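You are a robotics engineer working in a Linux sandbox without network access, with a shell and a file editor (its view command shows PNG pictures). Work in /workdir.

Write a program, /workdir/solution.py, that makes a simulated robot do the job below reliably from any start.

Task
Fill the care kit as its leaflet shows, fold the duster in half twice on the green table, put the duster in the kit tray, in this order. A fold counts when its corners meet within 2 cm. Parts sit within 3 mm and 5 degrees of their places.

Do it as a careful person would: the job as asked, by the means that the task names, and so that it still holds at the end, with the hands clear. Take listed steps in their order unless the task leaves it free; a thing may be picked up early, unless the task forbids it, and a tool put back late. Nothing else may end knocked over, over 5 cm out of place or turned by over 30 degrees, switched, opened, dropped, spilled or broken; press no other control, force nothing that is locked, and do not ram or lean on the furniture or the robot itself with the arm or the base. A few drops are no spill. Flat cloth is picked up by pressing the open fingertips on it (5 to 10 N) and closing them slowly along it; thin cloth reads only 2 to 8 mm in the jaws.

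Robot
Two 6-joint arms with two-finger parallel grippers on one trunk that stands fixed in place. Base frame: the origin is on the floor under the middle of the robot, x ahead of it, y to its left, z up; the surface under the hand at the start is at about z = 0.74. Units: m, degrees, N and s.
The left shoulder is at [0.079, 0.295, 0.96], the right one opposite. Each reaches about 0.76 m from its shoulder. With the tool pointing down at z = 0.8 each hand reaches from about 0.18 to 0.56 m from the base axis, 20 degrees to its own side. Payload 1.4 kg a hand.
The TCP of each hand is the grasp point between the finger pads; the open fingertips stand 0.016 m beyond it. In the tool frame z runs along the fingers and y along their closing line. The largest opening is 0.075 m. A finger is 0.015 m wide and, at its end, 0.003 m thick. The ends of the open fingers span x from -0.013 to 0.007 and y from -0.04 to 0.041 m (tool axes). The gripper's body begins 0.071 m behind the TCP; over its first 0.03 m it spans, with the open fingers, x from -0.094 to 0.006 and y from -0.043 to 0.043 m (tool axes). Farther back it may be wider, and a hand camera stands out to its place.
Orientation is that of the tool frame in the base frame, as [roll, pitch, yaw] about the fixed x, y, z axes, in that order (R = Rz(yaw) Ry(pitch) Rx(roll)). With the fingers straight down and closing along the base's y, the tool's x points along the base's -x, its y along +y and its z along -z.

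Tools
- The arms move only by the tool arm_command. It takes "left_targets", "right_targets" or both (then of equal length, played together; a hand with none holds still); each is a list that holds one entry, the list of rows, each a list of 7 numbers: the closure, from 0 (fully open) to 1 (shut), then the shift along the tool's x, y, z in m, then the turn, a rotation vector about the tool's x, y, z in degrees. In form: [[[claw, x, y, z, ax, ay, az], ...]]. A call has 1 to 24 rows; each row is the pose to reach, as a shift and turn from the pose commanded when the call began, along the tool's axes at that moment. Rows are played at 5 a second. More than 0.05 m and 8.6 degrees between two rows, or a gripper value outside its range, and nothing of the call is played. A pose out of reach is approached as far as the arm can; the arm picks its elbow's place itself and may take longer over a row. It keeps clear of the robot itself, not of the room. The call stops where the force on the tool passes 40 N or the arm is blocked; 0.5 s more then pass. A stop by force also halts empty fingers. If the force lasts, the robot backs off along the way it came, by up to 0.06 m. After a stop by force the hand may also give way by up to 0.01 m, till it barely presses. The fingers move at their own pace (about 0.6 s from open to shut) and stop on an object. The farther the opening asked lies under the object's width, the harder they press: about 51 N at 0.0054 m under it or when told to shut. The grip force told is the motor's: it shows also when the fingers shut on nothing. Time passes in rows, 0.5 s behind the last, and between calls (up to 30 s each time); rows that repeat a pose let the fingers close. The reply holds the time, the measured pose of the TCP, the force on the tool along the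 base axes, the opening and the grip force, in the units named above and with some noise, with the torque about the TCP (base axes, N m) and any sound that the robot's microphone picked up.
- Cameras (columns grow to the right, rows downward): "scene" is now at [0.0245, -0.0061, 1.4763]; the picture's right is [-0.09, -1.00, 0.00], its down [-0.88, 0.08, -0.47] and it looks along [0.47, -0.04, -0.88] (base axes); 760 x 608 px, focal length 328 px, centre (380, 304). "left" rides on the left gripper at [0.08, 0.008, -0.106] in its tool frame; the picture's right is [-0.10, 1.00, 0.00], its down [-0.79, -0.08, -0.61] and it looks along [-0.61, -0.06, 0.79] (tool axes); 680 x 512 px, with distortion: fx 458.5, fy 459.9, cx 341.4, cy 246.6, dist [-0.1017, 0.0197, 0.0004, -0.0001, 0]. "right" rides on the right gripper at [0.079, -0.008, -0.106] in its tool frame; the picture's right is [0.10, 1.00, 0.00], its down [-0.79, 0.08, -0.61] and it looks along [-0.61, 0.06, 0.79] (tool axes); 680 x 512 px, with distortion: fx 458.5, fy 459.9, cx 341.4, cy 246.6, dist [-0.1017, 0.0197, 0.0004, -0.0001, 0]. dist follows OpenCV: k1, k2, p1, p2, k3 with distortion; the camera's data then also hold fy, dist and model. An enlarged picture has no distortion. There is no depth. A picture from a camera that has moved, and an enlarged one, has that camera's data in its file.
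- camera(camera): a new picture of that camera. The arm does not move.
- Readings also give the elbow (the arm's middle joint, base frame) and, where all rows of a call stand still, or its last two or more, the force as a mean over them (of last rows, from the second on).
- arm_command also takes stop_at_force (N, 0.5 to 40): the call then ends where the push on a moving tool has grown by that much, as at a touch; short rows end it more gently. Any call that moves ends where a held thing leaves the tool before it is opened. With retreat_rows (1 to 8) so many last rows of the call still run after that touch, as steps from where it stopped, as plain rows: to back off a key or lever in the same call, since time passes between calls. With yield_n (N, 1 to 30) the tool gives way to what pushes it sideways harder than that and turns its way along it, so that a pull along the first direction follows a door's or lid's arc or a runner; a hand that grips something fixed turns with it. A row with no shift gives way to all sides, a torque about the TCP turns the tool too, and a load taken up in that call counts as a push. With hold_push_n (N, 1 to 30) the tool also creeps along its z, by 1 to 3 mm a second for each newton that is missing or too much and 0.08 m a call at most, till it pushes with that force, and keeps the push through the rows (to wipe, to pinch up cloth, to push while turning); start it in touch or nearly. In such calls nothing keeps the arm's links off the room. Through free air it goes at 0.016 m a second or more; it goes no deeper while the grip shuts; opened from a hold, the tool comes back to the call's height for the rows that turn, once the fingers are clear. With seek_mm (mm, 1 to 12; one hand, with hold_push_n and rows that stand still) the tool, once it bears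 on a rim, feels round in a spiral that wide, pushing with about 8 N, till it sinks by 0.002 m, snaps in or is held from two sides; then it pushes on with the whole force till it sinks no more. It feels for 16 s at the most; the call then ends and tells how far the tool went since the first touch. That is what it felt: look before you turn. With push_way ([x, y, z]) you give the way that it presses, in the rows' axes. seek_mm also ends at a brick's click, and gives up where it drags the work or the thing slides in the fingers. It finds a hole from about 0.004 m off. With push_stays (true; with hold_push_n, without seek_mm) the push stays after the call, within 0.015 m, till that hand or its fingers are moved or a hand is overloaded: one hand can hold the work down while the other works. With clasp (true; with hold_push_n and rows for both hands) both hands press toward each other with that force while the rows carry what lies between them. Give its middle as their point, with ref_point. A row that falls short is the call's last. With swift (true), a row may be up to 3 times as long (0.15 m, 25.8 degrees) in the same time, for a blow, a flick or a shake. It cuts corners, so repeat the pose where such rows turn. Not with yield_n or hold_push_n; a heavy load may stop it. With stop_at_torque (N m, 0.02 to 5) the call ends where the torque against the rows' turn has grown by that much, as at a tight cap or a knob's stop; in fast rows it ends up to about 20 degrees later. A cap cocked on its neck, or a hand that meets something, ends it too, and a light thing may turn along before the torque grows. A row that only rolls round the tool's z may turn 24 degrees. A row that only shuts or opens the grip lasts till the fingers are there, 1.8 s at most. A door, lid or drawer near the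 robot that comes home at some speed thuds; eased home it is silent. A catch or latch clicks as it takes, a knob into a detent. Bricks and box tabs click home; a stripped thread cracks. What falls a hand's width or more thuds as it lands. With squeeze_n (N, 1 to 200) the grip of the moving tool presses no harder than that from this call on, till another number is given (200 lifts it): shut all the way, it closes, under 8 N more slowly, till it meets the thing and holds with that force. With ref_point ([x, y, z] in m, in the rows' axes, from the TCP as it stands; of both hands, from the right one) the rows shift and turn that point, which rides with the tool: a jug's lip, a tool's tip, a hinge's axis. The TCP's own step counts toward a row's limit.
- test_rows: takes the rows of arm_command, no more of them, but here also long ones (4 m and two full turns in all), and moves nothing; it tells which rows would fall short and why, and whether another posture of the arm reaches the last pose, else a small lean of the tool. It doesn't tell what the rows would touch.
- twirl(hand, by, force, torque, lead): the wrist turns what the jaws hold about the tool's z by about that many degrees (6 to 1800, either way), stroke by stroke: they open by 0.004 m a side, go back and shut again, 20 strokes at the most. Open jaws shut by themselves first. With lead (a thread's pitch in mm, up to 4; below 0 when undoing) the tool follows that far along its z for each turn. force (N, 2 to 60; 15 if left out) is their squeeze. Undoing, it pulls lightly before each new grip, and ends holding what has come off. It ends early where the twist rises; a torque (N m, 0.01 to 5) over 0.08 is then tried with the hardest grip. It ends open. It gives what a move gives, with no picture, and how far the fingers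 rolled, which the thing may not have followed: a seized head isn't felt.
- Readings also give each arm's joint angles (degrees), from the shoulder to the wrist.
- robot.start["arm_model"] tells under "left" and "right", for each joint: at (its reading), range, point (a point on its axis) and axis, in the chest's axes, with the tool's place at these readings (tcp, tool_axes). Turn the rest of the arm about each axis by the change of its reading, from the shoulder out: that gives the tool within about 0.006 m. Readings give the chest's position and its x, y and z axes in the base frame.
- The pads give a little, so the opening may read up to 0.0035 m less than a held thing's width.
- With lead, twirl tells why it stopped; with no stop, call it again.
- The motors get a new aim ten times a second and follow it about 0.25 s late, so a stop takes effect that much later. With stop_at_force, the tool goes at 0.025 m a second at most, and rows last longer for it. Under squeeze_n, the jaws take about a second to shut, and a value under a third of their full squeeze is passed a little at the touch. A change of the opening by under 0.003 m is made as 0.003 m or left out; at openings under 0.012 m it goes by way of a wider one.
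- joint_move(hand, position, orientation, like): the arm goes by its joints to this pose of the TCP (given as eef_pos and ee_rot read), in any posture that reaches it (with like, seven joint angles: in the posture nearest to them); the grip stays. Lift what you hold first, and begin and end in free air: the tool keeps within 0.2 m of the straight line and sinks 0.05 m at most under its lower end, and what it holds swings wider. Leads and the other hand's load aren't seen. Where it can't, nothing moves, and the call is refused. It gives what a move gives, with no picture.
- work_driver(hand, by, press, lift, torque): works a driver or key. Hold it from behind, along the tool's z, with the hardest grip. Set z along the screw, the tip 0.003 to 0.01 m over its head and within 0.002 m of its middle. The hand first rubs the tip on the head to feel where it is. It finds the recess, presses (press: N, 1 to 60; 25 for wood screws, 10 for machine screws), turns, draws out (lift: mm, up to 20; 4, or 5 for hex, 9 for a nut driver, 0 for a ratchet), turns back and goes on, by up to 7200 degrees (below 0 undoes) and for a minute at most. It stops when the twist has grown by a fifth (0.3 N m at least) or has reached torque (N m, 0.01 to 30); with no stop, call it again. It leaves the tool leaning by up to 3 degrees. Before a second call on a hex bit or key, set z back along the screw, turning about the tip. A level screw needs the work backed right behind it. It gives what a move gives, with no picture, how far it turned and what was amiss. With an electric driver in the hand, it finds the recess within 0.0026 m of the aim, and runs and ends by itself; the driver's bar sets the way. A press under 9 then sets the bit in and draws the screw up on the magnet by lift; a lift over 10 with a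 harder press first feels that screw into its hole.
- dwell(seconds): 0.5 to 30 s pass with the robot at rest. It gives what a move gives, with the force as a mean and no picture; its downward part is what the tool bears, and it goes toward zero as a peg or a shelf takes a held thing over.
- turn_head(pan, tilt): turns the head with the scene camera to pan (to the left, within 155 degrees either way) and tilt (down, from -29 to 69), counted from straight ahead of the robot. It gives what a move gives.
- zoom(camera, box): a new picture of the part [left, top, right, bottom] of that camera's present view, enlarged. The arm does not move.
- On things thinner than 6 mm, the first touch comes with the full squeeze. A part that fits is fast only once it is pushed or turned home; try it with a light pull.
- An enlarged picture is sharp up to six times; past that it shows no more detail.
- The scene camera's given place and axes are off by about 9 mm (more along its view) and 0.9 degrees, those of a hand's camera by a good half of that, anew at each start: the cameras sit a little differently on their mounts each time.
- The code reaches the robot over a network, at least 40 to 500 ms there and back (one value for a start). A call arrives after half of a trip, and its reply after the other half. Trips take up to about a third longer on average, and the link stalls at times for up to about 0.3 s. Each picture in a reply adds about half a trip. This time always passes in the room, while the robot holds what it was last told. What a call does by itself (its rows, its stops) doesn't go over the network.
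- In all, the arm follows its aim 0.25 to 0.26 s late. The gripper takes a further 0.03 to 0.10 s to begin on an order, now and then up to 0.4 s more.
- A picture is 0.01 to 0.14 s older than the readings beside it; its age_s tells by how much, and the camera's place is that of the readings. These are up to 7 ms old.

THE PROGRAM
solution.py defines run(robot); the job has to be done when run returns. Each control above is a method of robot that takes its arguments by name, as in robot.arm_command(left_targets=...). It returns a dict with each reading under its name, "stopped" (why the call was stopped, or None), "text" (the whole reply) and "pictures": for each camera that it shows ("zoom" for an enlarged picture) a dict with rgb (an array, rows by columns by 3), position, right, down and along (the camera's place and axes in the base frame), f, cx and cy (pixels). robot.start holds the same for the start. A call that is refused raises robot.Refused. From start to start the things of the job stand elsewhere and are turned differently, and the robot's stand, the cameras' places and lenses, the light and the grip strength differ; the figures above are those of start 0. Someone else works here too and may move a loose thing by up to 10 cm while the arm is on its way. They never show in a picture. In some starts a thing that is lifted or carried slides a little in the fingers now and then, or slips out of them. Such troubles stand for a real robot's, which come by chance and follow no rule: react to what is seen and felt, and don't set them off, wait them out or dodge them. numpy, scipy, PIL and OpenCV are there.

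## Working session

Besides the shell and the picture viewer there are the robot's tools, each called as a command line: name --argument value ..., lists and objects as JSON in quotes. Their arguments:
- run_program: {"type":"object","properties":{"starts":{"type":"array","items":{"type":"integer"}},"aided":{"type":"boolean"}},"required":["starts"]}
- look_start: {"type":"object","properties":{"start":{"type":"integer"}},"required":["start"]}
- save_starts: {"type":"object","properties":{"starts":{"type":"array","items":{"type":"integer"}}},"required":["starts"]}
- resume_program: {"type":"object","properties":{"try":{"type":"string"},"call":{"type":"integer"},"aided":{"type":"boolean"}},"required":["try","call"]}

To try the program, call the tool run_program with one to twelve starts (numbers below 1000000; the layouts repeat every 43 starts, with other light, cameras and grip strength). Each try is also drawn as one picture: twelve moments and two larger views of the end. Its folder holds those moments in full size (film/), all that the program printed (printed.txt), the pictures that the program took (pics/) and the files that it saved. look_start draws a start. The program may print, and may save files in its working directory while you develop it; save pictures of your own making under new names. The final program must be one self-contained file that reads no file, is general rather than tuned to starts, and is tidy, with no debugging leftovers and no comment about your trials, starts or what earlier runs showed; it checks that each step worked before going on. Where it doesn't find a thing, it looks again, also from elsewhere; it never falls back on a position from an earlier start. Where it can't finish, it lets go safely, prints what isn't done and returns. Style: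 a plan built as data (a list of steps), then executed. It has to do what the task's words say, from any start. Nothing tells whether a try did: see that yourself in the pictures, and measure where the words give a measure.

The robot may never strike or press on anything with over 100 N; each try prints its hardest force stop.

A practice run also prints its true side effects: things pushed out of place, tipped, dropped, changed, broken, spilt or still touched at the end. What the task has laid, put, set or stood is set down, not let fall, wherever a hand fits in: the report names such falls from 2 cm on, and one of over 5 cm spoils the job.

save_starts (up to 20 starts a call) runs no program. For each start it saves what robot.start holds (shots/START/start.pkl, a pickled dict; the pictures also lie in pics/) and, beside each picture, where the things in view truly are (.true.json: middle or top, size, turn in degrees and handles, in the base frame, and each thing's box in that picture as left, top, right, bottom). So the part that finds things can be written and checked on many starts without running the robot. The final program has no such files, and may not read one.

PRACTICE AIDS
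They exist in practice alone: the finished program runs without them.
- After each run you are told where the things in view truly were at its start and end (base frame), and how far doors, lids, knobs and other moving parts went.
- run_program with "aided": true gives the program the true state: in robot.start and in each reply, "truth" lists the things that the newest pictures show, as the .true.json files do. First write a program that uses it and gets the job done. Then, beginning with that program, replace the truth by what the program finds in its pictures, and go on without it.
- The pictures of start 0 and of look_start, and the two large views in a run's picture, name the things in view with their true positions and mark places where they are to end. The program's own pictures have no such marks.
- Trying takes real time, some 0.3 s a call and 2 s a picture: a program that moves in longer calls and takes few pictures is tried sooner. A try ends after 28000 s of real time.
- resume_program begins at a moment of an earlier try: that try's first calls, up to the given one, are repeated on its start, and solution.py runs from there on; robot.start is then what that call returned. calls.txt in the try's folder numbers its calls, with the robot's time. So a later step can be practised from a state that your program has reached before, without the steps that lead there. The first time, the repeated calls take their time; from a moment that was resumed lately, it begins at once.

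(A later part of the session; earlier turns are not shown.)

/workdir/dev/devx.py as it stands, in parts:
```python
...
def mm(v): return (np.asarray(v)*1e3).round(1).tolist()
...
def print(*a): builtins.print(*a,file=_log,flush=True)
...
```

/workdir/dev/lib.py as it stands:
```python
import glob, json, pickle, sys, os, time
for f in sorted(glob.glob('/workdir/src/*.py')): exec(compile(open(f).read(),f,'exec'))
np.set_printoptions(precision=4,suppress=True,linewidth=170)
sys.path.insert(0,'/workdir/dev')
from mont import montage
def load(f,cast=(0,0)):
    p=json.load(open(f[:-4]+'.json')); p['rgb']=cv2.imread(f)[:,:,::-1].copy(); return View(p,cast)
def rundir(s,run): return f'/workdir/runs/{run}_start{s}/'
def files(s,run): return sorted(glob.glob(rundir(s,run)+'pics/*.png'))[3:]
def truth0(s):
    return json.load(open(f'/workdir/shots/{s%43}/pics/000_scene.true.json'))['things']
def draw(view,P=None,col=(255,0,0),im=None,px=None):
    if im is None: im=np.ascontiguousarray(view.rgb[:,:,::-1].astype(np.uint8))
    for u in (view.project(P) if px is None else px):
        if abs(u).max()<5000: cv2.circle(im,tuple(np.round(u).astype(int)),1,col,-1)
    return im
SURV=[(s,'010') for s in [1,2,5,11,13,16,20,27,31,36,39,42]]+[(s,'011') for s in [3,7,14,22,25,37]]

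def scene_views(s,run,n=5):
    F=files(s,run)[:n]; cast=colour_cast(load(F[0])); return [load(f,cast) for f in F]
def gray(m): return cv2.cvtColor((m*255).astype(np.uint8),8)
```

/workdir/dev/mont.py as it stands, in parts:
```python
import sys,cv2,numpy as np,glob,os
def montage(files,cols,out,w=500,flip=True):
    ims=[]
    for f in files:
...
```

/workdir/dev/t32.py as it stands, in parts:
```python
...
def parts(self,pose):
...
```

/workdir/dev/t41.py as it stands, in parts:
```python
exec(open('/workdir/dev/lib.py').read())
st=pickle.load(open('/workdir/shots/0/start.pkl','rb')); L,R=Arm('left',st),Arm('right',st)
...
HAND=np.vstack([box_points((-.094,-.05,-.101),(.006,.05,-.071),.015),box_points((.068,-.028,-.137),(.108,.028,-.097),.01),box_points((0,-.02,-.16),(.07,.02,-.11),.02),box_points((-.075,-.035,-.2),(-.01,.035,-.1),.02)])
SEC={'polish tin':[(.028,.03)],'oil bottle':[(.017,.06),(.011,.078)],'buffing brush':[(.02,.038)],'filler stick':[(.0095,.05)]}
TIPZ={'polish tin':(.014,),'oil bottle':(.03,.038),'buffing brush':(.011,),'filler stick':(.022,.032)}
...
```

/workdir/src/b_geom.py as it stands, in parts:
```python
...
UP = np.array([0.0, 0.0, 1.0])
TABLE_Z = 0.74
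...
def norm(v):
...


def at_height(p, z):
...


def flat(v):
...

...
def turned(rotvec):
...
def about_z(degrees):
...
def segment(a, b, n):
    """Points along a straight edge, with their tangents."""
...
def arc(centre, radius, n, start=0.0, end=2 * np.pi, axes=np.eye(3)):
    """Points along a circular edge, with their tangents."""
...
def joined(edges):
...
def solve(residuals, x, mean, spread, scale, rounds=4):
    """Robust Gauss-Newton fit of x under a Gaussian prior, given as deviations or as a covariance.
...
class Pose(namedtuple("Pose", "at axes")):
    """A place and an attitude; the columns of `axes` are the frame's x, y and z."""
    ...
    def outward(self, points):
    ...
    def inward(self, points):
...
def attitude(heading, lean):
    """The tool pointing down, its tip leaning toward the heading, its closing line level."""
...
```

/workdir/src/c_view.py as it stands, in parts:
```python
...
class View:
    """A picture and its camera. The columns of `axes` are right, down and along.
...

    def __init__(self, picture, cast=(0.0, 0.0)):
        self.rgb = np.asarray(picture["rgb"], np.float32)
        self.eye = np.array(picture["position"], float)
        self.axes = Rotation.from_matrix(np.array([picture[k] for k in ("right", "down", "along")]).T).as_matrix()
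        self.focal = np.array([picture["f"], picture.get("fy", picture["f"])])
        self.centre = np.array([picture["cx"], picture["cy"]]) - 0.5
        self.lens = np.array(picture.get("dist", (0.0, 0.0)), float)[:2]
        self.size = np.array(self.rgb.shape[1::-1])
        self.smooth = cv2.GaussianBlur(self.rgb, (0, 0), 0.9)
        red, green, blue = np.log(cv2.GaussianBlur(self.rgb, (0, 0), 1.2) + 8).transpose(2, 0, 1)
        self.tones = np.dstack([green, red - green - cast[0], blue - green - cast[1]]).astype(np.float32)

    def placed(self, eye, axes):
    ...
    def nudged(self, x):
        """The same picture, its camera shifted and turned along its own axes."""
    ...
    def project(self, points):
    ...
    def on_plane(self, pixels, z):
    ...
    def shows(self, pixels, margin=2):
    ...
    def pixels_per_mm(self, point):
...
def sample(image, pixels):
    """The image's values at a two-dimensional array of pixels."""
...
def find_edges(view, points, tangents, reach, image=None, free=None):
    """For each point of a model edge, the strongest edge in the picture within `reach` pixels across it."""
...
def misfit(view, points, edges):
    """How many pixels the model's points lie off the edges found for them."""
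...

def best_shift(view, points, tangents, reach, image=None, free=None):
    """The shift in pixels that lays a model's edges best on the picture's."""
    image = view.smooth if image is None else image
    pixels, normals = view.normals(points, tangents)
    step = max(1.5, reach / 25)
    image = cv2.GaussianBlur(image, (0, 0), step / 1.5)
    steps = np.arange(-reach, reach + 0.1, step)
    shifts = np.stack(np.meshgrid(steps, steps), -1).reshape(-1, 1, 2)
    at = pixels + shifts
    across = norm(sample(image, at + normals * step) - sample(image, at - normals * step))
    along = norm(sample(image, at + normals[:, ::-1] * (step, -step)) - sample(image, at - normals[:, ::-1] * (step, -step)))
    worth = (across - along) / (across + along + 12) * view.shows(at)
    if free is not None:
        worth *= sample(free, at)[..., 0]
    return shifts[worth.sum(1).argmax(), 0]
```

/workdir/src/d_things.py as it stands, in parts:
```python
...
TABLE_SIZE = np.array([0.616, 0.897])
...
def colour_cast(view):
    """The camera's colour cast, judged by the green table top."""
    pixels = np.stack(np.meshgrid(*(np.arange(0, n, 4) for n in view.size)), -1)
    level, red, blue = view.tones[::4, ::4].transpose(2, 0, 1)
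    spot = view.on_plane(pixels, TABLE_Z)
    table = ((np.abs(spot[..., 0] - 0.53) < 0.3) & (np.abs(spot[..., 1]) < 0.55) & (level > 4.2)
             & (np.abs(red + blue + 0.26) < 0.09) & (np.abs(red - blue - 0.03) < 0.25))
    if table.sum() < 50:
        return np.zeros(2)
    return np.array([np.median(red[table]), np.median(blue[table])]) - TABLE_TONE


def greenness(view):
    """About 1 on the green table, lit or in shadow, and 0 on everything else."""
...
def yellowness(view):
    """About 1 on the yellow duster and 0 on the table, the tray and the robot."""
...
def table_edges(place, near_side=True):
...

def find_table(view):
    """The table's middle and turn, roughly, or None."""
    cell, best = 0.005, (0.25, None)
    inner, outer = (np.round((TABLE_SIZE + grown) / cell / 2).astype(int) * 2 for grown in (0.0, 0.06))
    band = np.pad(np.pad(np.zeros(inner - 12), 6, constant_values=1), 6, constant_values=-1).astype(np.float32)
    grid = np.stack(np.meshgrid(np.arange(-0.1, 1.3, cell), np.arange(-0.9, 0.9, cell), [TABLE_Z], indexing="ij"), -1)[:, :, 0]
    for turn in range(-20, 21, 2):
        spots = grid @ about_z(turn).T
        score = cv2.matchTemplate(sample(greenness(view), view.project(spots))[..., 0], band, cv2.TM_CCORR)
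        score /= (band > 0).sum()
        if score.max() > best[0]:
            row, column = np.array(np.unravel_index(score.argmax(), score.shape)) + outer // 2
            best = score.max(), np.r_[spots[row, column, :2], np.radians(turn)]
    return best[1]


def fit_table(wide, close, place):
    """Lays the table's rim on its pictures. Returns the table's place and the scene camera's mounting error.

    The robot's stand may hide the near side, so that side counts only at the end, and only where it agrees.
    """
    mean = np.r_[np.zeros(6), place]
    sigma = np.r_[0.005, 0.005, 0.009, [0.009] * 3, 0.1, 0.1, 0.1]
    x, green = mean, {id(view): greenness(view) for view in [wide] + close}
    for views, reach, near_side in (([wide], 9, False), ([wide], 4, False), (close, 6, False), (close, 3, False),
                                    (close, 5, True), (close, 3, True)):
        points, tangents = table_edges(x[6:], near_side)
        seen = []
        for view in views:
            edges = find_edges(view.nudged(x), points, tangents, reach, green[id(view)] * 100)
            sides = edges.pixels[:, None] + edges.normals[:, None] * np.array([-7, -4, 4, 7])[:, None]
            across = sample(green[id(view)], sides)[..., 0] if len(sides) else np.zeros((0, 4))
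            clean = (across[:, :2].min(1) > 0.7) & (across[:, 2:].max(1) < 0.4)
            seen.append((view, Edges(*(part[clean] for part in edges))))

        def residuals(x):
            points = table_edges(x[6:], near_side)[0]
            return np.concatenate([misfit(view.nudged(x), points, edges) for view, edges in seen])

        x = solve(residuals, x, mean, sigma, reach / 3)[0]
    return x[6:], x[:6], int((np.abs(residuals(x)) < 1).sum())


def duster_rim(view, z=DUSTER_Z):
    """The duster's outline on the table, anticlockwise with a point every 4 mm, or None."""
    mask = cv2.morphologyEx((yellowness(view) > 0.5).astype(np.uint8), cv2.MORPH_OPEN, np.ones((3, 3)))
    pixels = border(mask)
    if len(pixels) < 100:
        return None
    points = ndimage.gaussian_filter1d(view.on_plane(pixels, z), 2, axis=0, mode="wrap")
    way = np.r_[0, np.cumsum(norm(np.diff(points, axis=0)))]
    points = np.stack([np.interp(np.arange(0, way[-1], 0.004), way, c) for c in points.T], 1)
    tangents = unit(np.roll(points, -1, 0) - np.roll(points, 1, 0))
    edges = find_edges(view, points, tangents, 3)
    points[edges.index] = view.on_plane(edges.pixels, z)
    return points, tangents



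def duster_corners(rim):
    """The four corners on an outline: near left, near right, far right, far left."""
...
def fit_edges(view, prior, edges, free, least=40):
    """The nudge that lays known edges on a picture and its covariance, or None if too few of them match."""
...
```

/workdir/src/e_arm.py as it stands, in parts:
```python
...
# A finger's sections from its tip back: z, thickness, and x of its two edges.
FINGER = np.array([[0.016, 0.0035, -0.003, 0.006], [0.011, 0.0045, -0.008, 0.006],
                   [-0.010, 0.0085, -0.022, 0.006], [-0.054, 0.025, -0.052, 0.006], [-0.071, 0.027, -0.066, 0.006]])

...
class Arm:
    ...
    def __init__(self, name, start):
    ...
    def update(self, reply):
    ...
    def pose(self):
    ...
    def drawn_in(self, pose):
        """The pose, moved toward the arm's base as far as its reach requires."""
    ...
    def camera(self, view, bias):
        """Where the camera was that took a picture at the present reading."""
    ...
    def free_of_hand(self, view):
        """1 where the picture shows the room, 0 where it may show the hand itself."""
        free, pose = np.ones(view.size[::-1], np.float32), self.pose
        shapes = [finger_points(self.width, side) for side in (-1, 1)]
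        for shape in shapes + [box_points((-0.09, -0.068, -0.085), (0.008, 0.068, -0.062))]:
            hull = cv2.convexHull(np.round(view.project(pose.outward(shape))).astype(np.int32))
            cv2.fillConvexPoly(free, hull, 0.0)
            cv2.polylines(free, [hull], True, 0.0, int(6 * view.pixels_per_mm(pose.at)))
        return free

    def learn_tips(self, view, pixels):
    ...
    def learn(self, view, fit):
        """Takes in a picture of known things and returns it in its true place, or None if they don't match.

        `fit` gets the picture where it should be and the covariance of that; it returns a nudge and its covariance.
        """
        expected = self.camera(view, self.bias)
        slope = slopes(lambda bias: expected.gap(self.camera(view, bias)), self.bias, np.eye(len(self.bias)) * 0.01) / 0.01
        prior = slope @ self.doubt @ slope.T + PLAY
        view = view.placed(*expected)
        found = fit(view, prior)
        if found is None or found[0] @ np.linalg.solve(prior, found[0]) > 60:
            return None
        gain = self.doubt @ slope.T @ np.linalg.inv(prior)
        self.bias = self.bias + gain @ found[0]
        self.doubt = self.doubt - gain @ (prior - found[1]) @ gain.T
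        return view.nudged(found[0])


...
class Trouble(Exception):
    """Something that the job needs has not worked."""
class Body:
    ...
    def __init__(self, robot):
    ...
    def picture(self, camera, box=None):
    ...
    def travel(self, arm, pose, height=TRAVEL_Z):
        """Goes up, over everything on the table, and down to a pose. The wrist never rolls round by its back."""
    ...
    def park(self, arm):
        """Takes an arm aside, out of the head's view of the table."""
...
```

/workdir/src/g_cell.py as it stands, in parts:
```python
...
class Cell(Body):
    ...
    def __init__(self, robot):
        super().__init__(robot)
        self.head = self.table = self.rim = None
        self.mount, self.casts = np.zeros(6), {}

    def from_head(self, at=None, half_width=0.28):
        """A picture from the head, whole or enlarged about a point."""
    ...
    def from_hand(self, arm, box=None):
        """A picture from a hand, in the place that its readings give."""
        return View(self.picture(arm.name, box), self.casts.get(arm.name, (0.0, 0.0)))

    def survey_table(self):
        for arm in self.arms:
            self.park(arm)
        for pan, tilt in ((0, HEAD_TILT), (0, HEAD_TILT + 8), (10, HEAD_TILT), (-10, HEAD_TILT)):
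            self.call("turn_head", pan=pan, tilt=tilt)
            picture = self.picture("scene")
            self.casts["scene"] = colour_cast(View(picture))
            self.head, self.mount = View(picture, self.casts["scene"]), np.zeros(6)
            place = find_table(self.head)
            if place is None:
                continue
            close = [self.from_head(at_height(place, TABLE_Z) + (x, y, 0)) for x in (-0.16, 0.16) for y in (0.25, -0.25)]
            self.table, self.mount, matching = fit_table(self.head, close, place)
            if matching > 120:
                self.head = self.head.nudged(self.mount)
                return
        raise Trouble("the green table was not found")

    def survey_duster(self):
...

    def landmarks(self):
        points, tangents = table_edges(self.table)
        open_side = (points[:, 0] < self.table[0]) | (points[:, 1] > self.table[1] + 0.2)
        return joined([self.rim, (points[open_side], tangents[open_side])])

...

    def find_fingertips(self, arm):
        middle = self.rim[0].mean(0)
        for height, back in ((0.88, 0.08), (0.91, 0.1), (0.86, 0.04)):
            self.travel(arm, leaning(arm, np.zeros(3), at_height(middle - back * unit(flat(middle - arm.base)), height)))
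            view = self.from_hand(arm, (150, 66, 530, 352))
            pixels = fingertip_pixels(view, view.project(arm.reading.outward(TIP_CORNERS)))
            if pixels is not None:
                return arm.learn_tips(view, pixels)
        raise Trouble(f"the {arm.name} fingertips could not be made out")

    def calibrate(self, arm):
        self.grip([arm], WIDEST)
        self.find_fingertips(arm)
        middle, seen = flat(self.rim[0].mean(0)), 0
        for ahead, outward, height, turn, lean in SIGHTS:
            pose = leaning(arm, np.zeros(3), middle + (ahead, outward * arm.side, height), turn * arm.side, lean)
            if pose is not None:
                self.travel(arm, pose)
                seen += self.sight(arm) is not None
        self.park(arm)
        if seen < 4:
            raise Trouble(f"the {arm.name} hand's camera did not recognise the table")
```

View /workdir/pics/m.png

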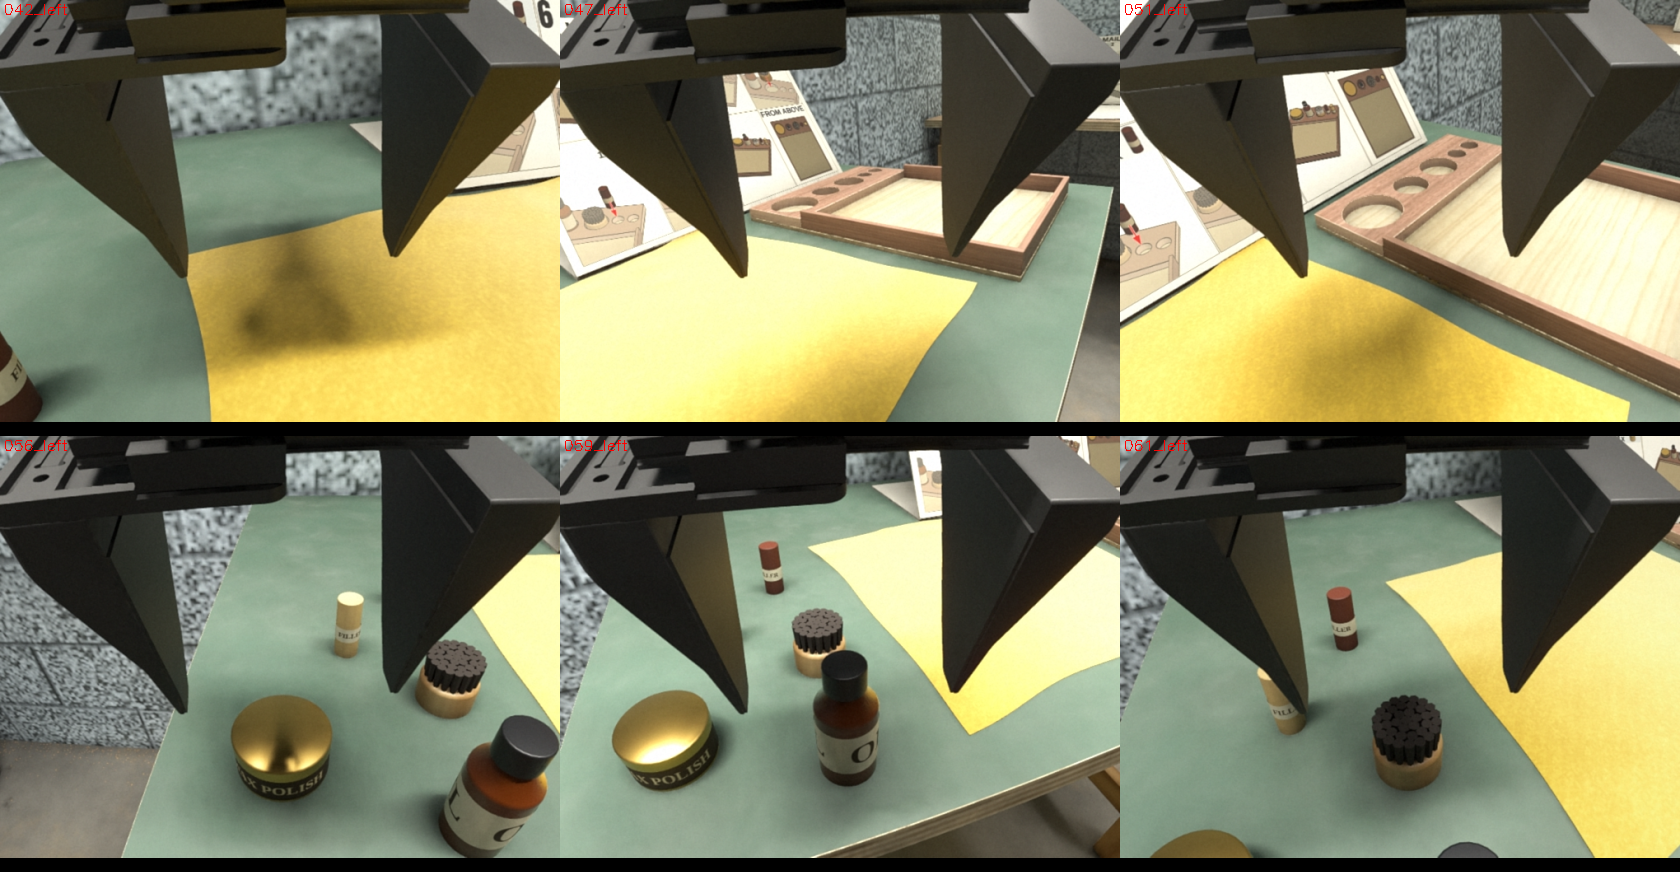

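```bash
cd /workdir; python3 - <<'E'
s=open('src/d_things.py').read()
a=s.index('def find_table(view):'); b=s.index('def fit_table(')
s=s[:a]+'''def find_rectangle(view, mask, size, z, turns):
    """Middle and turn of the level rectangle that a mask of the picture fills best, roughly, or None."""
    cell, best = 0.005, (0.25, None)
    inner, outer = (np.round((size + grown) / cell / 2).astype(int) * 2 for grown in (0.0, 0.06))
    band = np.pad(np.pad(np.zeros(inner - 12), 6, constant_values=1), 6, constant_values=-1).astype(np.float32)
    grid = np.stack(np.meshgrid(np.arange(-0.1, 1.3, cell), np.arange(-0.9, 0.9, cell), [z], indexing="ij"), -1)[:, :, 0]
    for turn in range(-turns, turns + 1, 2):
        spots = grid @ about_z(turn).T
        score = cv2.matchTemplate(sample(mask, view.project(spots))[..., 0], band, cv2.TM_CCORR) / (band > 0).sum()
        if score.max() > best[0]:
            row, column = np.array(np.unravel_index(score.argmax(), score.shape)) + outer // 2
            best = score.max(), np.r_[spots[row, column, :2], np.radians(turn)]
    return best[1]


'''+s[b:]
s=s.replace("    return points, tangents\n\n\n\ndef duster_corners","    return points, tangents\n\n\ndef duster_corners")
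open('src/d_things.py','w').write(s)
s=open('src/g_cell.py').read()
s=s.replace("place = find_table(self.head)","place = find_rectangle(self.head, greenness(self.head), TABLE_SIZE, TABLE_Z, 20)")
open('src/g_cell.py','w').write(s)
s=open('src/c_view.py').read()
a=s.index('def best_shift(')
s=s[:a]+'''def edge_worth(view, image, pixels, normals, step, free=None):
    """Near 1 where the image has an edge across the normal, else near 0 or below."""
    along = normals[..., ::-1] * (1, -1)
    across, along = (norm(sample(image, pixels + way * step) - sample(image, pixels - way * step)) for way in (normals, along))
    worth = (across - along) / (across + along + 12) * view.shows(pixels)
    return worth if free is None else worth * sample(free, pixels)[..., 0]


def best_shift(view, points, tangents, reach, image, free=None):
    """The shift in pixels that lays a model's edges best on the picture's."""
    pixels, normals = view.normals(points, tangents)
    step = max(1.5, reach / 25)
    steps = np.arange(-reach, reach + 0.1, step)
    shifts = np.stack(np.meshgrid(steps, steps), -1).reshape(-1, 1, 2)
    worth = edge_worth(view, cv2.GaussianBlur(image, (0, 0), step / 1.5), pixels + shifts, normals, step, free)
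    return shifts[worth.sum(1).argmax(), 0]


def masked(view, free, points, margin):
    """The mask without the pixels that a convex thing covers."""
    hull, free = cv2.convexHull(np.round(np.clip(view.project(points), -9000, 9000)).astype(np.int32)), free.copy()
    cv2.fillConvexPoly(free, hull, 0.0)
    cv2.polylines(free, [hull], True, 0.0, 1 + int(2 * margin))
    return free


def fit_model(view, model, x, spread, reaches, free=None):
    """Lays the edges that `model` gives for x on the picture. Returns x and the share of the visible ones that match."""
    mean = np.array(x, float)
    for reach in reaches:
        found = find_edges(view, *model(x), reach, free=free)
        x = solve(lambda x: misfit(view, model(x)[0], found), x, mean, spread, reach / 3)[0]
    points = model(x)[0]
    pixels = view.project(points)
    visible = view.shows(pixels, 4) * (1 if free is None else sample(free, pixels[:, None])[:, 0, 0])
    return x, (np.abs(misfit(view, points, found)) < 1.2).sum() / max(visible.sum(), 0.35 * len(points))

'''
open('src/c_view.py','w').write(s)
s=open('src/e_arm.py').read()
a=s.index("            hull = cv2.convexHull"); b=s.index("        return free\n")
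s=s[:a]+"            free = masked(view, free, pose.outward(shape), 3 * view.pixels_per_mm(pose.at))\n"+s[b:]
s=s.replace("""FINGER = np.array([[0.016, 0.0035, -0.003, 0.006], [0.011, 0.0045, -0.008, 0.006],
                   [-0.010, 0.0085, -0.022, 0.006], [-0.054, 0.025, -0.052, 0.006], [-0.071, 0.027, -0.066, 0.006]])""",
"""FINGER = np.array([[0.016, 0.0035, -0.004, 0.006], [0.011, 0.0045, -0.011, 0.006],
                   [-0.010, 0.0085, -0.030, 0.006], [-0.054, 0.025, -0.074, 0.006], [-0.071, 0.027, -0.094, 0.006]])""")
open('src/e_arm.py','w').write(s)
E
cat > src/d_tray.py <<'E'
# ---------------------------------------------------------------- the tray and the parts

TRAY_SIZE = np.array([0.316, 0.236])
TRAY_FLOOR, BLOCK_TOP, WALL_TOP = 0.745, 0.757, 0.766
BLOCK_FRONT, HOLES_X, WALL = 0.07, 0.114, 0.006

# drums: radius, bottom and top of the cylinders that make the part; hole: its y in the tray and its radius;
# tips: heights at which the fingertips may end; redness: range of the log ratio of red to green on its top.
Part = namedtuple("Part", "name drums hole tips redness")
TIN = Part("polish tin", ((0.028, 0.0, 0.028),), (0.0812, 0.0292), (0.014,), (-9, 9))
BOTTLE = Part("oil bottle", ((0.017, 0.0, 0.052), (0.011, 0.063, 0.078)), (0.0217, 0.0188), (0.034, 0.026), (-9, 0.25))
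BRUSH = Part("buffing brush", ((0.02, 0.0, 0.021), (0.018, 0.021, 0.038)), (-0.0299, 0.0217), (0.012,), (-9, 0.3))
STICK = ((0.0095, 0.0, 0.05),)
DARK_STICK = Part("dark filler stick", STICK, (-0.0696, 0.0112), (0.028, 0.037), (0.28, 9))
LIGHT_STICK = Part("light filler stick", STICK, (-0.0994, 0.0112), (0.028, 0.037), (-0.05, 0.28))
PARTS = TIN, BOTTLE, BRUSH, DARK_STICK, LIGHT_STICK


def standing(at):
    return Pose(np.asarray(at, float), np.eye(3))


def level_pose(place):
    return Pose(at_height(place, 0.0), about_z(np.degrees(place[2])))


def hole_floor(tray, part):
    return level_pose(tray).outward([HOLES_X, part.hole[0], TRAY_FLOOR])


def tray_edges(tray):
    """The edges of the tray that show from above: the block's top with its holes, and the walls' tops."""
    x, y = TRAY_SIZE / 2
    edges = [arc(np.array([HOLES_X, part.hole[0], BLOCK_TOP]), part.hole[1], 14 + int(part.hole[1] * 1000)) for part in PARTS]
    edges += [segment((front, -y + WALL, BLOCK_TOP), (front, y - WALL, BLOCK_TOP), 30) for front in (x, BLOCK_FRONT)]
    edges += [segment((-x + WALL, -y + WALL, WALL_TOP), (-x + WALL, y - WALL, WALL_TOP), 20)]
    for side in (-1, 1):
        edges += [segment((BLOCK_FRONT + 0.01, side * y, BLOCK_TOP), (x, side * y, BLOCK_TOP), 12),
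                  segment((-x + WALL, side * (y - WALL), WALL_TOP), (BLOCK_FRONT, side * (y - WALL), WALL_TOP), 20)]
    points, tangents = joined(edges)
    return level_pose(tray).outward(points), tangents @ level_pose(tray).axes.T


def fit_tray(view, tray, free):
    """The tray's place, fitted from a rough one, or None if it is not there."""
    points, tangents = tray_edges(tray)
    middle = points.mean(0)
    shift = best_shift(view, points, tangents, 25 * view.pixels_per_mm(middle), view.smooth, free)
    tray = tray + flat(view.on_plane(view.project(middle) + shift, middle[2]) - middle)
    tray, share = fit_model(view, tray_edges, tray, [0.02, 0.02, 0.1], (9, 6, 4, 3, 2), free)
    return tray if share > 0.6 else None


def part_points(part, pose):
    return pose.outward(np.vstack([arc(UP * z, radius, 16)[0] for radius, low, high in part.drums
                                   for z in np.linspace(low, high, 4)]))


def outline(part, pose, eye):
    """The edges of a part as an eye above it sees them: its sides, the near half of its foot, and its top."""
    local = pose.inward(eye)
    toward, edges = np.arctan2(local[1], local[0]), []
    for radius, low, high in part.drums:
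        half = np.arccos(min(radius / max(norm(local[:2]), 1e-6), 0.9))
        for angle in (toward - half, toward + half):
            side = radius * np.array([np.cos(angle), np.sin(angle), 0.0])
            edges.append(segment(side + UP * low, side + UP * high, 2 + int((high - low) * 300)))
        if low == 0:
            edges.append(arc(np.zeros(3), radius, 6 + int(radius * 500), toward - half, toward + half))
    radius, _, high = part.drums[-1]
    points, tangents = joined(edges + [arc(UP * high, radius, 12 + int(radius * 800))])
    return pose.outward(points), tangents @ pose.axes.T


def find_part(view, part, spots, free):
    """Where a part stands, on or near one of the spots, and how well it matches there; None if nowhere."""
    high = part.drums[-1][2]
    tops = view.project(spots + UP * high)[:, None]
    redness, green = sample(view.tones, tops)[:, 0, 1], sample(greenness(view), tops)[:, 0, 0]
    spots = spots[view.shows(tops[:, 0], -15) & (green < 0.8) & (redness > part.redness[0]) & (redness < part.redness[1])]
    tiles, best = np.unique(spots // 0.05, axis=0, return_inverse=True)[1].ravel(), (0.0, None)
    for tile in set(tiles):
        group = spots[tiles == tile]
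        middle = group.mean(0)
        points, tangents = outline(part, standing(middle), view.eye)
        step = max(1.5, 1.3 * view.pixels_per_mm(middle))
        pixels, normals = view.project(points + (group - middle)[:, None]), view.normals(points, tangents)[1]
        worth = edge_worth(view, view.smooth, pixels, normals, step, free).mean(1)
        if worth.max() > best[0]:
            best = worth.max(), group[worth.argmax()]
    if best[1] is None:
        return None
    z = best[1][2]
    place, share = fit_model(view, lambda xy: outline(part, standing(at_height(xy, z)), view.eye), best[1][:2],
                             [0.01, 0.01], (2 + 2 * view.pixels_per_mm(best[1]), 3, 2), free)
    return at_height(place, z), share, best[0]


def spots_round(middle, half_x, half_y, pitch=0.002):
    return middle + np.stack(np.meshgrid(np.arange(-half_x, half_x, pitch), np.arange(-half_y, half_y, pitch), [0.0]), -1).reshape(-1, 3)

E
cat > dev/t42.py <<'E'
exec(open('/workdir/dev/lib.py').read())
ims=[]
for s,run in SURV:
    V=scene_views(s,run); place=find_rectangle(V[0],greenness(V[0]),TABLE_SIZE,TABLE_Z,20); place,x,n=fit_table(V[0],V[1:5],place); V=[v.nudged(x) for v in V]
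    T=truth0(s); tb=[t for t in T if t['name']=='green table'][0]['top']
    tomap=lambda P:(np.array(P,float)-[tb[0],tb[1],0])@about_z(np.degrees(place[2])).T+[place[0],place[1],0]
    t0=time.time(); w=V[0]; tr=find_rectangle(w,(1-greenness(w))*(1-yellowness(w)),TRAY_SIZE,BLOCK_TOP,44)
    tt=tomap([tb[0]-.105,tb[1]-.266,0]); tr2=fit_tray(V[2],tr,None)
    print(s,'tray',((tr-tt)[:2]*1e3).round(),np.degrees(tr[2]-place[2]).round(1),tr2 is not None and (((tr2-tt)[:2]*1e3).round(1),np.degrees(tr2[2]-place[2]).round(2)),round(time.time()-t0,1))
    free={i:np.ones(V[i].size[::-1],np.float32) for i in(1,3)}; im={i:None for i in free}; out=[]
    for part in PARTS:
        spots=spots_round(at_height(place,TABLE_Z)+[0,.2,0],.31,.25)
        F=[(find_part(V[i],part,spots,free[i]),i) for i in free]; F=sorted([f for f in F if f[0]],key=lambda f:-f[0][2]); (p,sh,wo),i=F[0]
        e=min((p-tomap(t['centre']) for t in T if t['name']==part.name.replace('dark ','').replace('light ','')),key=lambda e:norm(e[:2]))
        red=sample(V[i].tones,V[i].project(p+UP*part.drums[-1][2])[None,None])[0,0]
        out.append(f"{(e[:2]*1e3).round(1)} {sh:.2f} {wo:.2f} r{red[1]:.2f}")
        for k in free: free[k]=masked(V[k],free[k],part_points(part,standing(p)),1); im[k]=draw(V[k],outline(part,standing(p),V[k].eye)[0],(0,0,255),im[k])
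    print('   ',' | '.join(out),round(time.time()-t0,1)); ims+=[im[1]]
montage(ims[:6],3,'/workdir/pics/m.png',600)
E
python3 dev/t42.py
```

```text
1 tray [1. 4.] -0.5 (array([0.2, 1.4]), np.float64(0.08)) 0.4
    [ 0.9 -0. ] 0.93 0.65 r0.17 | [0.7 0.5] 0.74 0.52 r0.00 | [ 0.4 -0.4] 0.81 0.51 r0.09 | [-0.  -0.8] 0.84 0.59 r0.45 | [ 1.2 -0.5] 0.89 0.60 r0.01 3.4
2 tray [2. 5.] 0.1 (array([-0.2,  1. ]), np.float64(-0.01)) 0.4
    [1.3 0.3] 0.95 0.71 r0.22 | [-0.3 -0.8] 0.74 0.58 r-0.02 | [-0.2 -0.7] 0.75 0.49 r0.09 | [ 0.7 -0.5] 0.89 0.63 r0.45 | [-0.  -1.4] 0.86 0.55 r0.12 3.1
5 tray [-1.  1.] 0.4 (array([-0.1,  1.3]), np.float64(0.06)) 0.4
    [ 1.6 -0.1] 0.91 0.69 r0.20 | [ 1.1 -0. ] 0.78 0.56 r0.00 | [-0. -0.] 0.82 0.51 r0.09 | [-0.   0.1] 0.92 0.62 r0.48 | [-1.1  0.2] 0.86 0.61 r0.14 3.2
11 tray [-2.  5.] 0.5 (array([0.4, 1.5]), np.float64(0.1)) 0.4
    [2.8 0.4] 0.84 0.75 r0.19 | [-0.3 -0.7] 0.82 0.59 r-0.02 | [-0.1 -0.4] 0.90 0.54 r0.09 | [-0.7  0.3] 0.89 0.63 r0.52 | [0.1 0.3] 0.89 0.53 r0.06 3.1
13 tray [3. 1.] 0.8 (array([-0.4,  0.9]), np.float64(0.01)) 0.4
    [0.8 0.1] 0.96 0.69 r0.19 | [ 0.9 -0.8] 0.86 0.62 r0.00 | [-0.  -0.7] 0.83 0.49 r0.09 | [ 0.2 -1.1] 0.89 0.63 r0.44 | [ 0.4 -1. ] 0.90 0.57 r0.03 3.5
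16 tray [3. 4.] 0.4 (array([-1.3,  0.8]), np.float64(0.0)) 0.4
    [0.7 0.3] 0.92 0.69 r0.21 | [-1.1 -0.7] 0.85 0.63 r-0.02 | [-0.8  0. ] 0.83 0.48 r0.10 | [-0.4 -0.5] 0.95 0.65 r0.41 | [-0.3 -0.2] 0.87 0.60 r0.02 3.7
20 tray [3. 7.] 0.2 (array([-0. ,  1.3]), np.float64(0.06)) 0.4
    [0.4 0.6] 0.96 0.67 r0.17 | [ 0.4 -0.1] 0.80 0.57 r0.00 | [ 0.6 -0.4] 0.72 0.47 r0.09 | [-0.3 -0.3] 0.84 0.61 r0.50 | [0.2 0.2] 0.86 0.54 r0.05 3.0
27 tray [-0.  1.] 0.7 (array([-0.3,  1.2]), np.float64(0.08)) 0.4
    [1.7 0. ] 0.86 0.73 r0.19 | [ 0.8 -0.2] 0.70 0.54 r0.01 | [-0.4 -0.4] 0.88 0.53 r0.09 | [-0.8 -0.6] 0.87 0.58 r0.53 | [-0.1 -1.2] 0.86 0.59 r0.08 3.4
31 tray [1. 3.] -0.0 (array([-0.2,  1.2]), np.float64(0.08)) 0.4
    [1.7 0.7] 0.89 0.74 r0.20 | [ 0.5 -0.2] 0.81 0.54 r0.00 | [-0.4 -0.1] 0.85 0.54 r0.08 | [ 0.1 -0.1] 0.90 0.63 r0.46 | [-0.2 -0.2] 0.94 0.61 r0.09 3.3
36 tray [-1.  2.] 0.5 (array([-0.2,  1. ]), np.float64(0.06)) 0.4
    [1.8 0.2] 0.88 0.72 r0.19 | [-1.7 -1. ] 0.72 0.61 r-0.02 | [ 0.9 -0.6] 0.79 0.47 r0.09 | [ 0.6 -1.1] 0.95 0.67 r0.43 | [ 0.1 -0.9] 0.86 0.55 r-0.01 3.7
39 tray [-1.  4.] -0.3 (array([-0.6,  1. ]), np.float64(0.01)) 0.5
    [0.9 0.2] 0.96 0.73 r0.19 | [ 0.4 -0.8] 0.82 0.57 r-0.01 | [ 0.2 -0.8] 0.86 0.53 r0.09 | [-0.7 -0.8] 0.92 0.64 r0.49 | [ 0.3 -1.4] 0.86 0.58 r-0.00 3.6
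42 tray [-4.  0.] 0.3 (array([-0.5,  1. ]), np.float64(0.01)) 0.4
    [1.9 0.1] 0.97 0.73 r0.20 | [ 0.5 -0.7] 0.91 0.59 r-0.01 | [ 0.8 -1. ] 0.86 0.47 r0.09 | [ 1.1 -0.6] 0.89 0.62 r0.44 | [-0.9 -1.3] 0.87 0.58 r0.12 3.6
3 tray [-1.  3.] -0.4 (array([-0.2,  1.3]), np.float64(0.05)) 0.4
    [ 1.4 -0.1] 0.92 0.72 r0.19 | [1.  0.1] 0.74 0.53 r0.01 | [ 0.4 -0. ] 0.76 0.48 r0.09 | [-0.2 -0.7] 0.86 0.62 r0.48 | [ 0.3 -0.1] 0.87 0.56 r0.00 3.4
7 tray [4. 1.] 1.0 (array([-0. ,  1.3]), np.float64(0.08)) 0.5
    [ 1.4 -0.1] 0.91 0.71 r0.19 | [-0.6 -0.2] 0.82 0.60 r-0.02 | [0.1 0.5] 0.79 0.47 r0.09 | [ 0.3 -0.5] 0.86 0.63 r0.45 | [-0.2 -1.3] 0.86 0.56 r0.06 3.5
14 tray [1. 5.] 0.0 (array([-0.4,  1.2]), np.float64(0.02)) 0.5
    [1.1 0.7] 0.93 0.74 r0.19 | [-1.1 -1.1] 0.76 0.62 r-0.03 | [ 0.5 -0.4] 0.83 0.56 r0.08 | [-1.4 -1. ] 0.81 0.60 r0.53 | [ 0. -1.] 0.92 0.55 r0.04 3.9
22 tray [-1.  3.] 0.7 (array([-1.5,  0.9]), np.float64(0.01)) 0.4
    [ 0.6 -0.4] 0.92 0.74 r0.19 | [-1.5 -1.1] 0.76 0.60 r-0.01 | [-1.1 -0.9] 0.81 0.50 r0.09 | [-0.6 -0.8] 0.89 0.61 r0.49 | [-1.  -0.7] 0.92 0.59 r-0.00 3.7
25 tray [2. 4.] -0.1 (array([-0. ,  1.3]), np.float64(0.08)) 0.4
    [1.9 0.9] 0.92 0.73 r0.19 | [-0.5  0.2] 0.75 0.57 r-0.00 | [-0.1  0.2] 0.92 0.55 r0.09 | [-0.4 -0.9] 0.83 0.59 r0.49 | [ 0.5 -0.6] 0.90 0.57 r0.06 3.3
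37 tray [0. 4.] 1.8 (array([-0.5,  1.1]), np.float64(0.04)) 0.4
    [ 0.7 -0.3] 0.95 0.70 r0.17 | [ 0.8 -1.1] 0.81 0.56 r-0.00 | [ 1.3 -0.4] 0.82 0.49 r0.09 | [ 0.6 -0.7] 0.83 0.60 r0.47 | [-0.  -1.3] 0.87 0.56 r0.04 3.5
```

```bash
cd /workdir; python3 - <<'E'
s=open('src/d_tray.py').read()
s=s.replace('''((0.028, 0.0, 0.028),)''','''((0.028, 0.0, 0.0295),)''').replace("(-0.05, 0.28))","(-0.15, 0.28))")
a=s.index('    z = best[1][2]'); b=s.index('def spots_round')
s=s[:a]+'''    z = best[1][2]
    place, share = fit_model(view, lambda xy: outline(part, standing(at_height(xy, z)), view.eye), best[1][:2],
                             [0.01, 0.01], (2 + 2 * view.pixels_per_mm(best[1]), 3, 2), free)
    print('   find', part.name, mm(place), round(share, 2), round(best[0], 2)) #D
    return at_height(place, z) if share > 0.5 and best[0] > 0.2 else None


'''+s[b:]
s=s.replace('''"""Where a part stands, on or near one of the spots, and how well it matches there; None if nowhere."""''','''"""Where a part stands, on or near one of the spots, or None."""''')
s=s.replace('''def outline(part, pose, eye):
    """The edges of a part as an eye above it sees them: its sides, the near half of its foot, and its top."""
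    local = pose.inward(eye)
    toward, edges = np.arctan2(local[1], local[0]), []
    for radius, low, high in part.drums:
        half =''','''def sunk(part):
    """What shows of a part that sits in its hole, counted from the block's top."""
    depth = BLOCK_TOP - TRAY_FLOOR
    return part._replace(drums=tuple((radius, max(low - depth, 0.0), high - depth) for radius, low, high in part.drums))


def outline(part, pose, eye):
    """The edges of a part as an eye above it sees them: its sides, the near half of its foot, and its top."""
    local = pose.inward(eye)
    toward, edges = np.arctan2(local[1], local[0]), []
    for radius, low, high in part.drums:
        half =''')
s+='''
def leaflet_end(view, table):
    """How far to the left the leaflet stands."""
    spots = at_height(table, TABLE_Z) + np.c_[np.full(150, 0.14), np.linspace(-0.15, 0.3, 150), np.zeros(150)]
    green = sample(greenness(view), view.project(spots)[:, None])[:, 0, 0] > 0.5
    return spots[(ndimage.minimum_filter1d(green, 3)).argmax() if green.any() else -1, 1]


def gap_to_drum(points, radius, top):
    aside, above = norm(points[:, :2]) - radius, points[:, 2] - top
    return np.where((aside > 0) & (above > 0), np.hypot(aside, above), np.maximum(aside, above))


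def gap_to_box(points, low, high):
    outside = np.maximum(np.asarray(low) - points, points - high)
    return norm(np.maximum(outside, 0)) + np.minimum(outside.max(1), 0)

'''
open('src/d_tray.py','w').write(s)
s=open('src/d_things.py').read()
s=s.replace('''judged by the green table top."""''','''judged by the green table top, or None if too little of that shows."""''').replace('''    if table.sum() < 50:
        return np.zeros(2)
''','''    if table.sum() < 300:
        return None
''')
open('src/d_things.py','w').write(s)
s=open('src/g_cell.py').read()
s=s.replace('''        return View(self.picture(arm.name, box), self.casts.get(arm.name, (0.0, 0.0)))
''','''        picture = self.picture(arm.name, box)
        if self.casts.get(arm.name) is None and box is None:
            self.casts[arm.name] = colour_cast(View(picture))
        return View(picture, self.casts.get(arm.name))
''')
s=s.replace("self.head = self.table = self.rim = None\n","self.head = self.table = self.rim = self.tray = self.leaflet = None\n        self.parts, self.seated = {}, set()\n")
a=s.index("    def landmarks(self):"); b=s.index("    def find_fingertips")
s=s[:a]+'''    def unhidden(self, view, free=None, but=None):
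        """The mask without the pixels that known parts cover."""
        free = np.ones(view.size[::-1], np.float32) if free is None else free
        for part, at in self.parts.items():
            if part is not but and (at - view.eye) @ view.axes[:, 2] > 0.05:
                free = masked(view, free, part_points(part, standing(at)), 2)
        return free

    def survey_tray(self):
        """Finds the tray and which parts sit in their holes."""
        for box_half in (0.55, None):
            wide = self.from_head(at_height(self.table, TABLE_Z) if box_half else None, box_half)
            rough = find_rectangle(wide, (1 - greenness(wide)) * (1 - yellowness(wide)), TRAY_SIZE, BLOCK_TOP, 44)
            if rough is None:
                continue
            view = self.from_head(at_height(rough, BLOCK_TOP) + (0.02, 0, 0), 0.2)
            self.parts.update({part: hole_floor(rough, part) for part in self.seated})
            self.tray = fit_tray(view, rough, self.unhidden(view))
            if self.tray is not None:
                self.leaflet = leaflet_end(wide, self.table)
                self.parts.update({part: hole_floor(self.tray, part) for part in self.seated})
                return view
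        raise Trouble("the kit tray was not found")

    def sits_in_hole(self, view, part):
        hole = at_height(hole_floor(self.tray, part), BLOCK_TOP)
        at = find_part(view, sunk(part), spots_round(hole, 0.014, 0.014, 0.001), self.unhidden(view, but=part))
        print('   sits', part.name, at is not None and mm(at - hole)) #D
        return at is not None and norm(at - hole) < 0.0032

    def search_parts(self, view, free=None):
        """Adds the parts that are not known yet and show in a picture."""
        spots = spots_round(at_height(self.table, TABLE_Z), *TABLE_SIZE / 2)
        on_tray = (np.abs(level_pose(self.tray).inward(spots)[:, :2]) < TRAY_SIZE / 2).all(1)
        spots = spots[~on_tray & ((spots[:, 1] > self.leaflet) | (spots[:, 0] < self.table[0] + 0.09))]
        for part in PARTS:
            if part not in self.parts:
                apart = np.all([norm((spots - at)[:, :2]) > other.drums[0][0] + part.drums[0][0] - 0.004
                                for other, at in self.parts.items()] + [spots[:, 0] > 0], 0)
                at = find_part(view, part, spots[apart], self.unhidden(view, free))
                if at is not None:
                    self.parts[part] = at

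    def survey_kit(self, wanted):
        """Finds tray, duster and parts anew; for a wanted part that doesn't show, looks again from elsewhere."""
        for arm in self.arms:
            self.park(arm)
        self.parts = {}
        view = self.survey_tray()
        if wanted is None or self.sits_in_hole(view, wanted):
            self.seated.add(wanted)
            self.parts[wanted] = hole_floor(self.tray, wanted)
            return
        self.survey_duster()
        middle = at_height(self.table, TABLE_Z)
        self.search_parts(self.from_head(middle + (-0.05, 0.22, 0), 0.37))
        for x, y in ((-0.18, 0.28), (0.1, 0.28), (-0.15, -0.2)):
            if wanted not in self.parts:
                self.search_parts(self.from_head(middle + (x, y, 0), 0.26))
        for arm, x, y in ((self.left, -0.2, 0.3), (self.left, 0.0, 0.3), (self.left, -0.2, 0.05), (self.right, -0.2, -0.2)):
            if wanted not in self.parts:
                self.travel(arm, arm.drawn_in(Pose(middle + (x - 0.08, y, 0.23), attitude(0, 0))))
                self.search_parts(self.sight(arm)[0], arm.free_of_hand(view))
                self.park(arm)
        if wanted not in self.parts:
            raise Trouble(f"the {wanted.name} was not found standing on the table")

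    def landmarks(self, eye):
        points, tangents = table_edges(self.table)
        open_side = (points[:, 0] < self.table[0]) | (points[:, 1] > self.table[1] + 0.2)
        edges = [self.rim, (points[open_side], tangents[open_side])]
        return joined(edges if self.tray is None else edges + [tray_edges(self.tray)])

    def sight(self, arm, edges=None, hidden=()):
        """A picture from a hand in its true place, and whether known edges confirm that place and teach the arm."""
        def fit(view, prior):
            free = self.unhidden(view, arm.free_of_hand(view))
            for points in hidden:
                free = masked(view, free, points, 4)
            return fit_edges(view, prior, edges or self.landmarks(view.eye), free)

        return arm.learn(self.from_hand(arm), fit)

'''+s[b:]
s=s.replace("seen += self.sight(arm) is not None","seen += self.sight(arm)[1]")
open('src/g_cell.py','w').write(s)
s=open('src/c_view.py').read()
s=s.replace("def __init__(self, picture, cast=(0.0, 0.0)):\n","def __init__(self, picture, cast=None):\n        cast = (0.0, 0.0) if cast is None else cast\n")
open('src/c_view.py','w').write(s)
s=open('src/e_arm.py').read()
s=s.replace('''"""Takes in a picture of known things and returns it in its true place, or None if they don't match.
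''','''"""Takes in a picture of known things. Returns it in its true place, and whether they matched.
''').replace('''> 60:
            return None
''','''> 60:
            return view, False
''').replace("        return view.nudged(found[0])\n","""        print('   learn', self.name, mm(found[0][:3]), np.degrees(found[0][3:]).round(2)) #D
        self.slack = Pose(*self.camera(raw, self.bias)), Pose(*expected.outward([found[0][:3]]), expected.axes @ turned(found[0][3:]))
        return view.nudged(found[0]), True
""").replace("        view = view.placed(*expected)\n","        raw, view = view, view.placed(*expected)\n")
open('src/e_arm.py','w').write(s)
E
grep -n "def learn(" -A22 src/e_arm.py
```

```text
134:    def learn(self, view, fit):
135-        """Takes in a picture of known things. Returns it in its true place, and whether they matched.
136-
137-        `fit` gets the picture where it should be and the covariance of that; it returns a nudge and its covariance.
138-        """
139-        expected = self.camera(view, self.bias)
140-        slope = slopes(lambda bias: expected.gap(self.camera(view, bias)), self.bias, np.eye(len(self.bias)) * 0.01) / 0.01
141-        prior = slope @ self.doubt @ slope.T + PLAY
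142-        raw, view = view, view.placed(*expected)
143-        found = fit(view, prior)
144-        if found is None or found[0] @ np.linalg.solve(prior, found[0]) > 60:
145-            return view, False
146-        gain = self.doubt @ slope.T @ np.linalg.inv(prior)
147-        self.bias = self.bias + gain @ found[0]
148-        self.doubt = self.doubt - gain @ (prior - found[1]) @ gain.T
149-        print('   learn', self.name, mm(found[0][:3]), np.degrees(found[0][3:]).round(2)) #D
150-        self.slack = Pose(*self.camera(raw, self.bias)), Pose(*expected.outward([found[0][:3]]), expected.axes @ turned(found[0][3:]))
151-        return view.nudged(found[0]), True
152-
153-
154-# ---------------------------------------------------------------- moving and looking
155-
156-ROWS_A_CALL = 24
```

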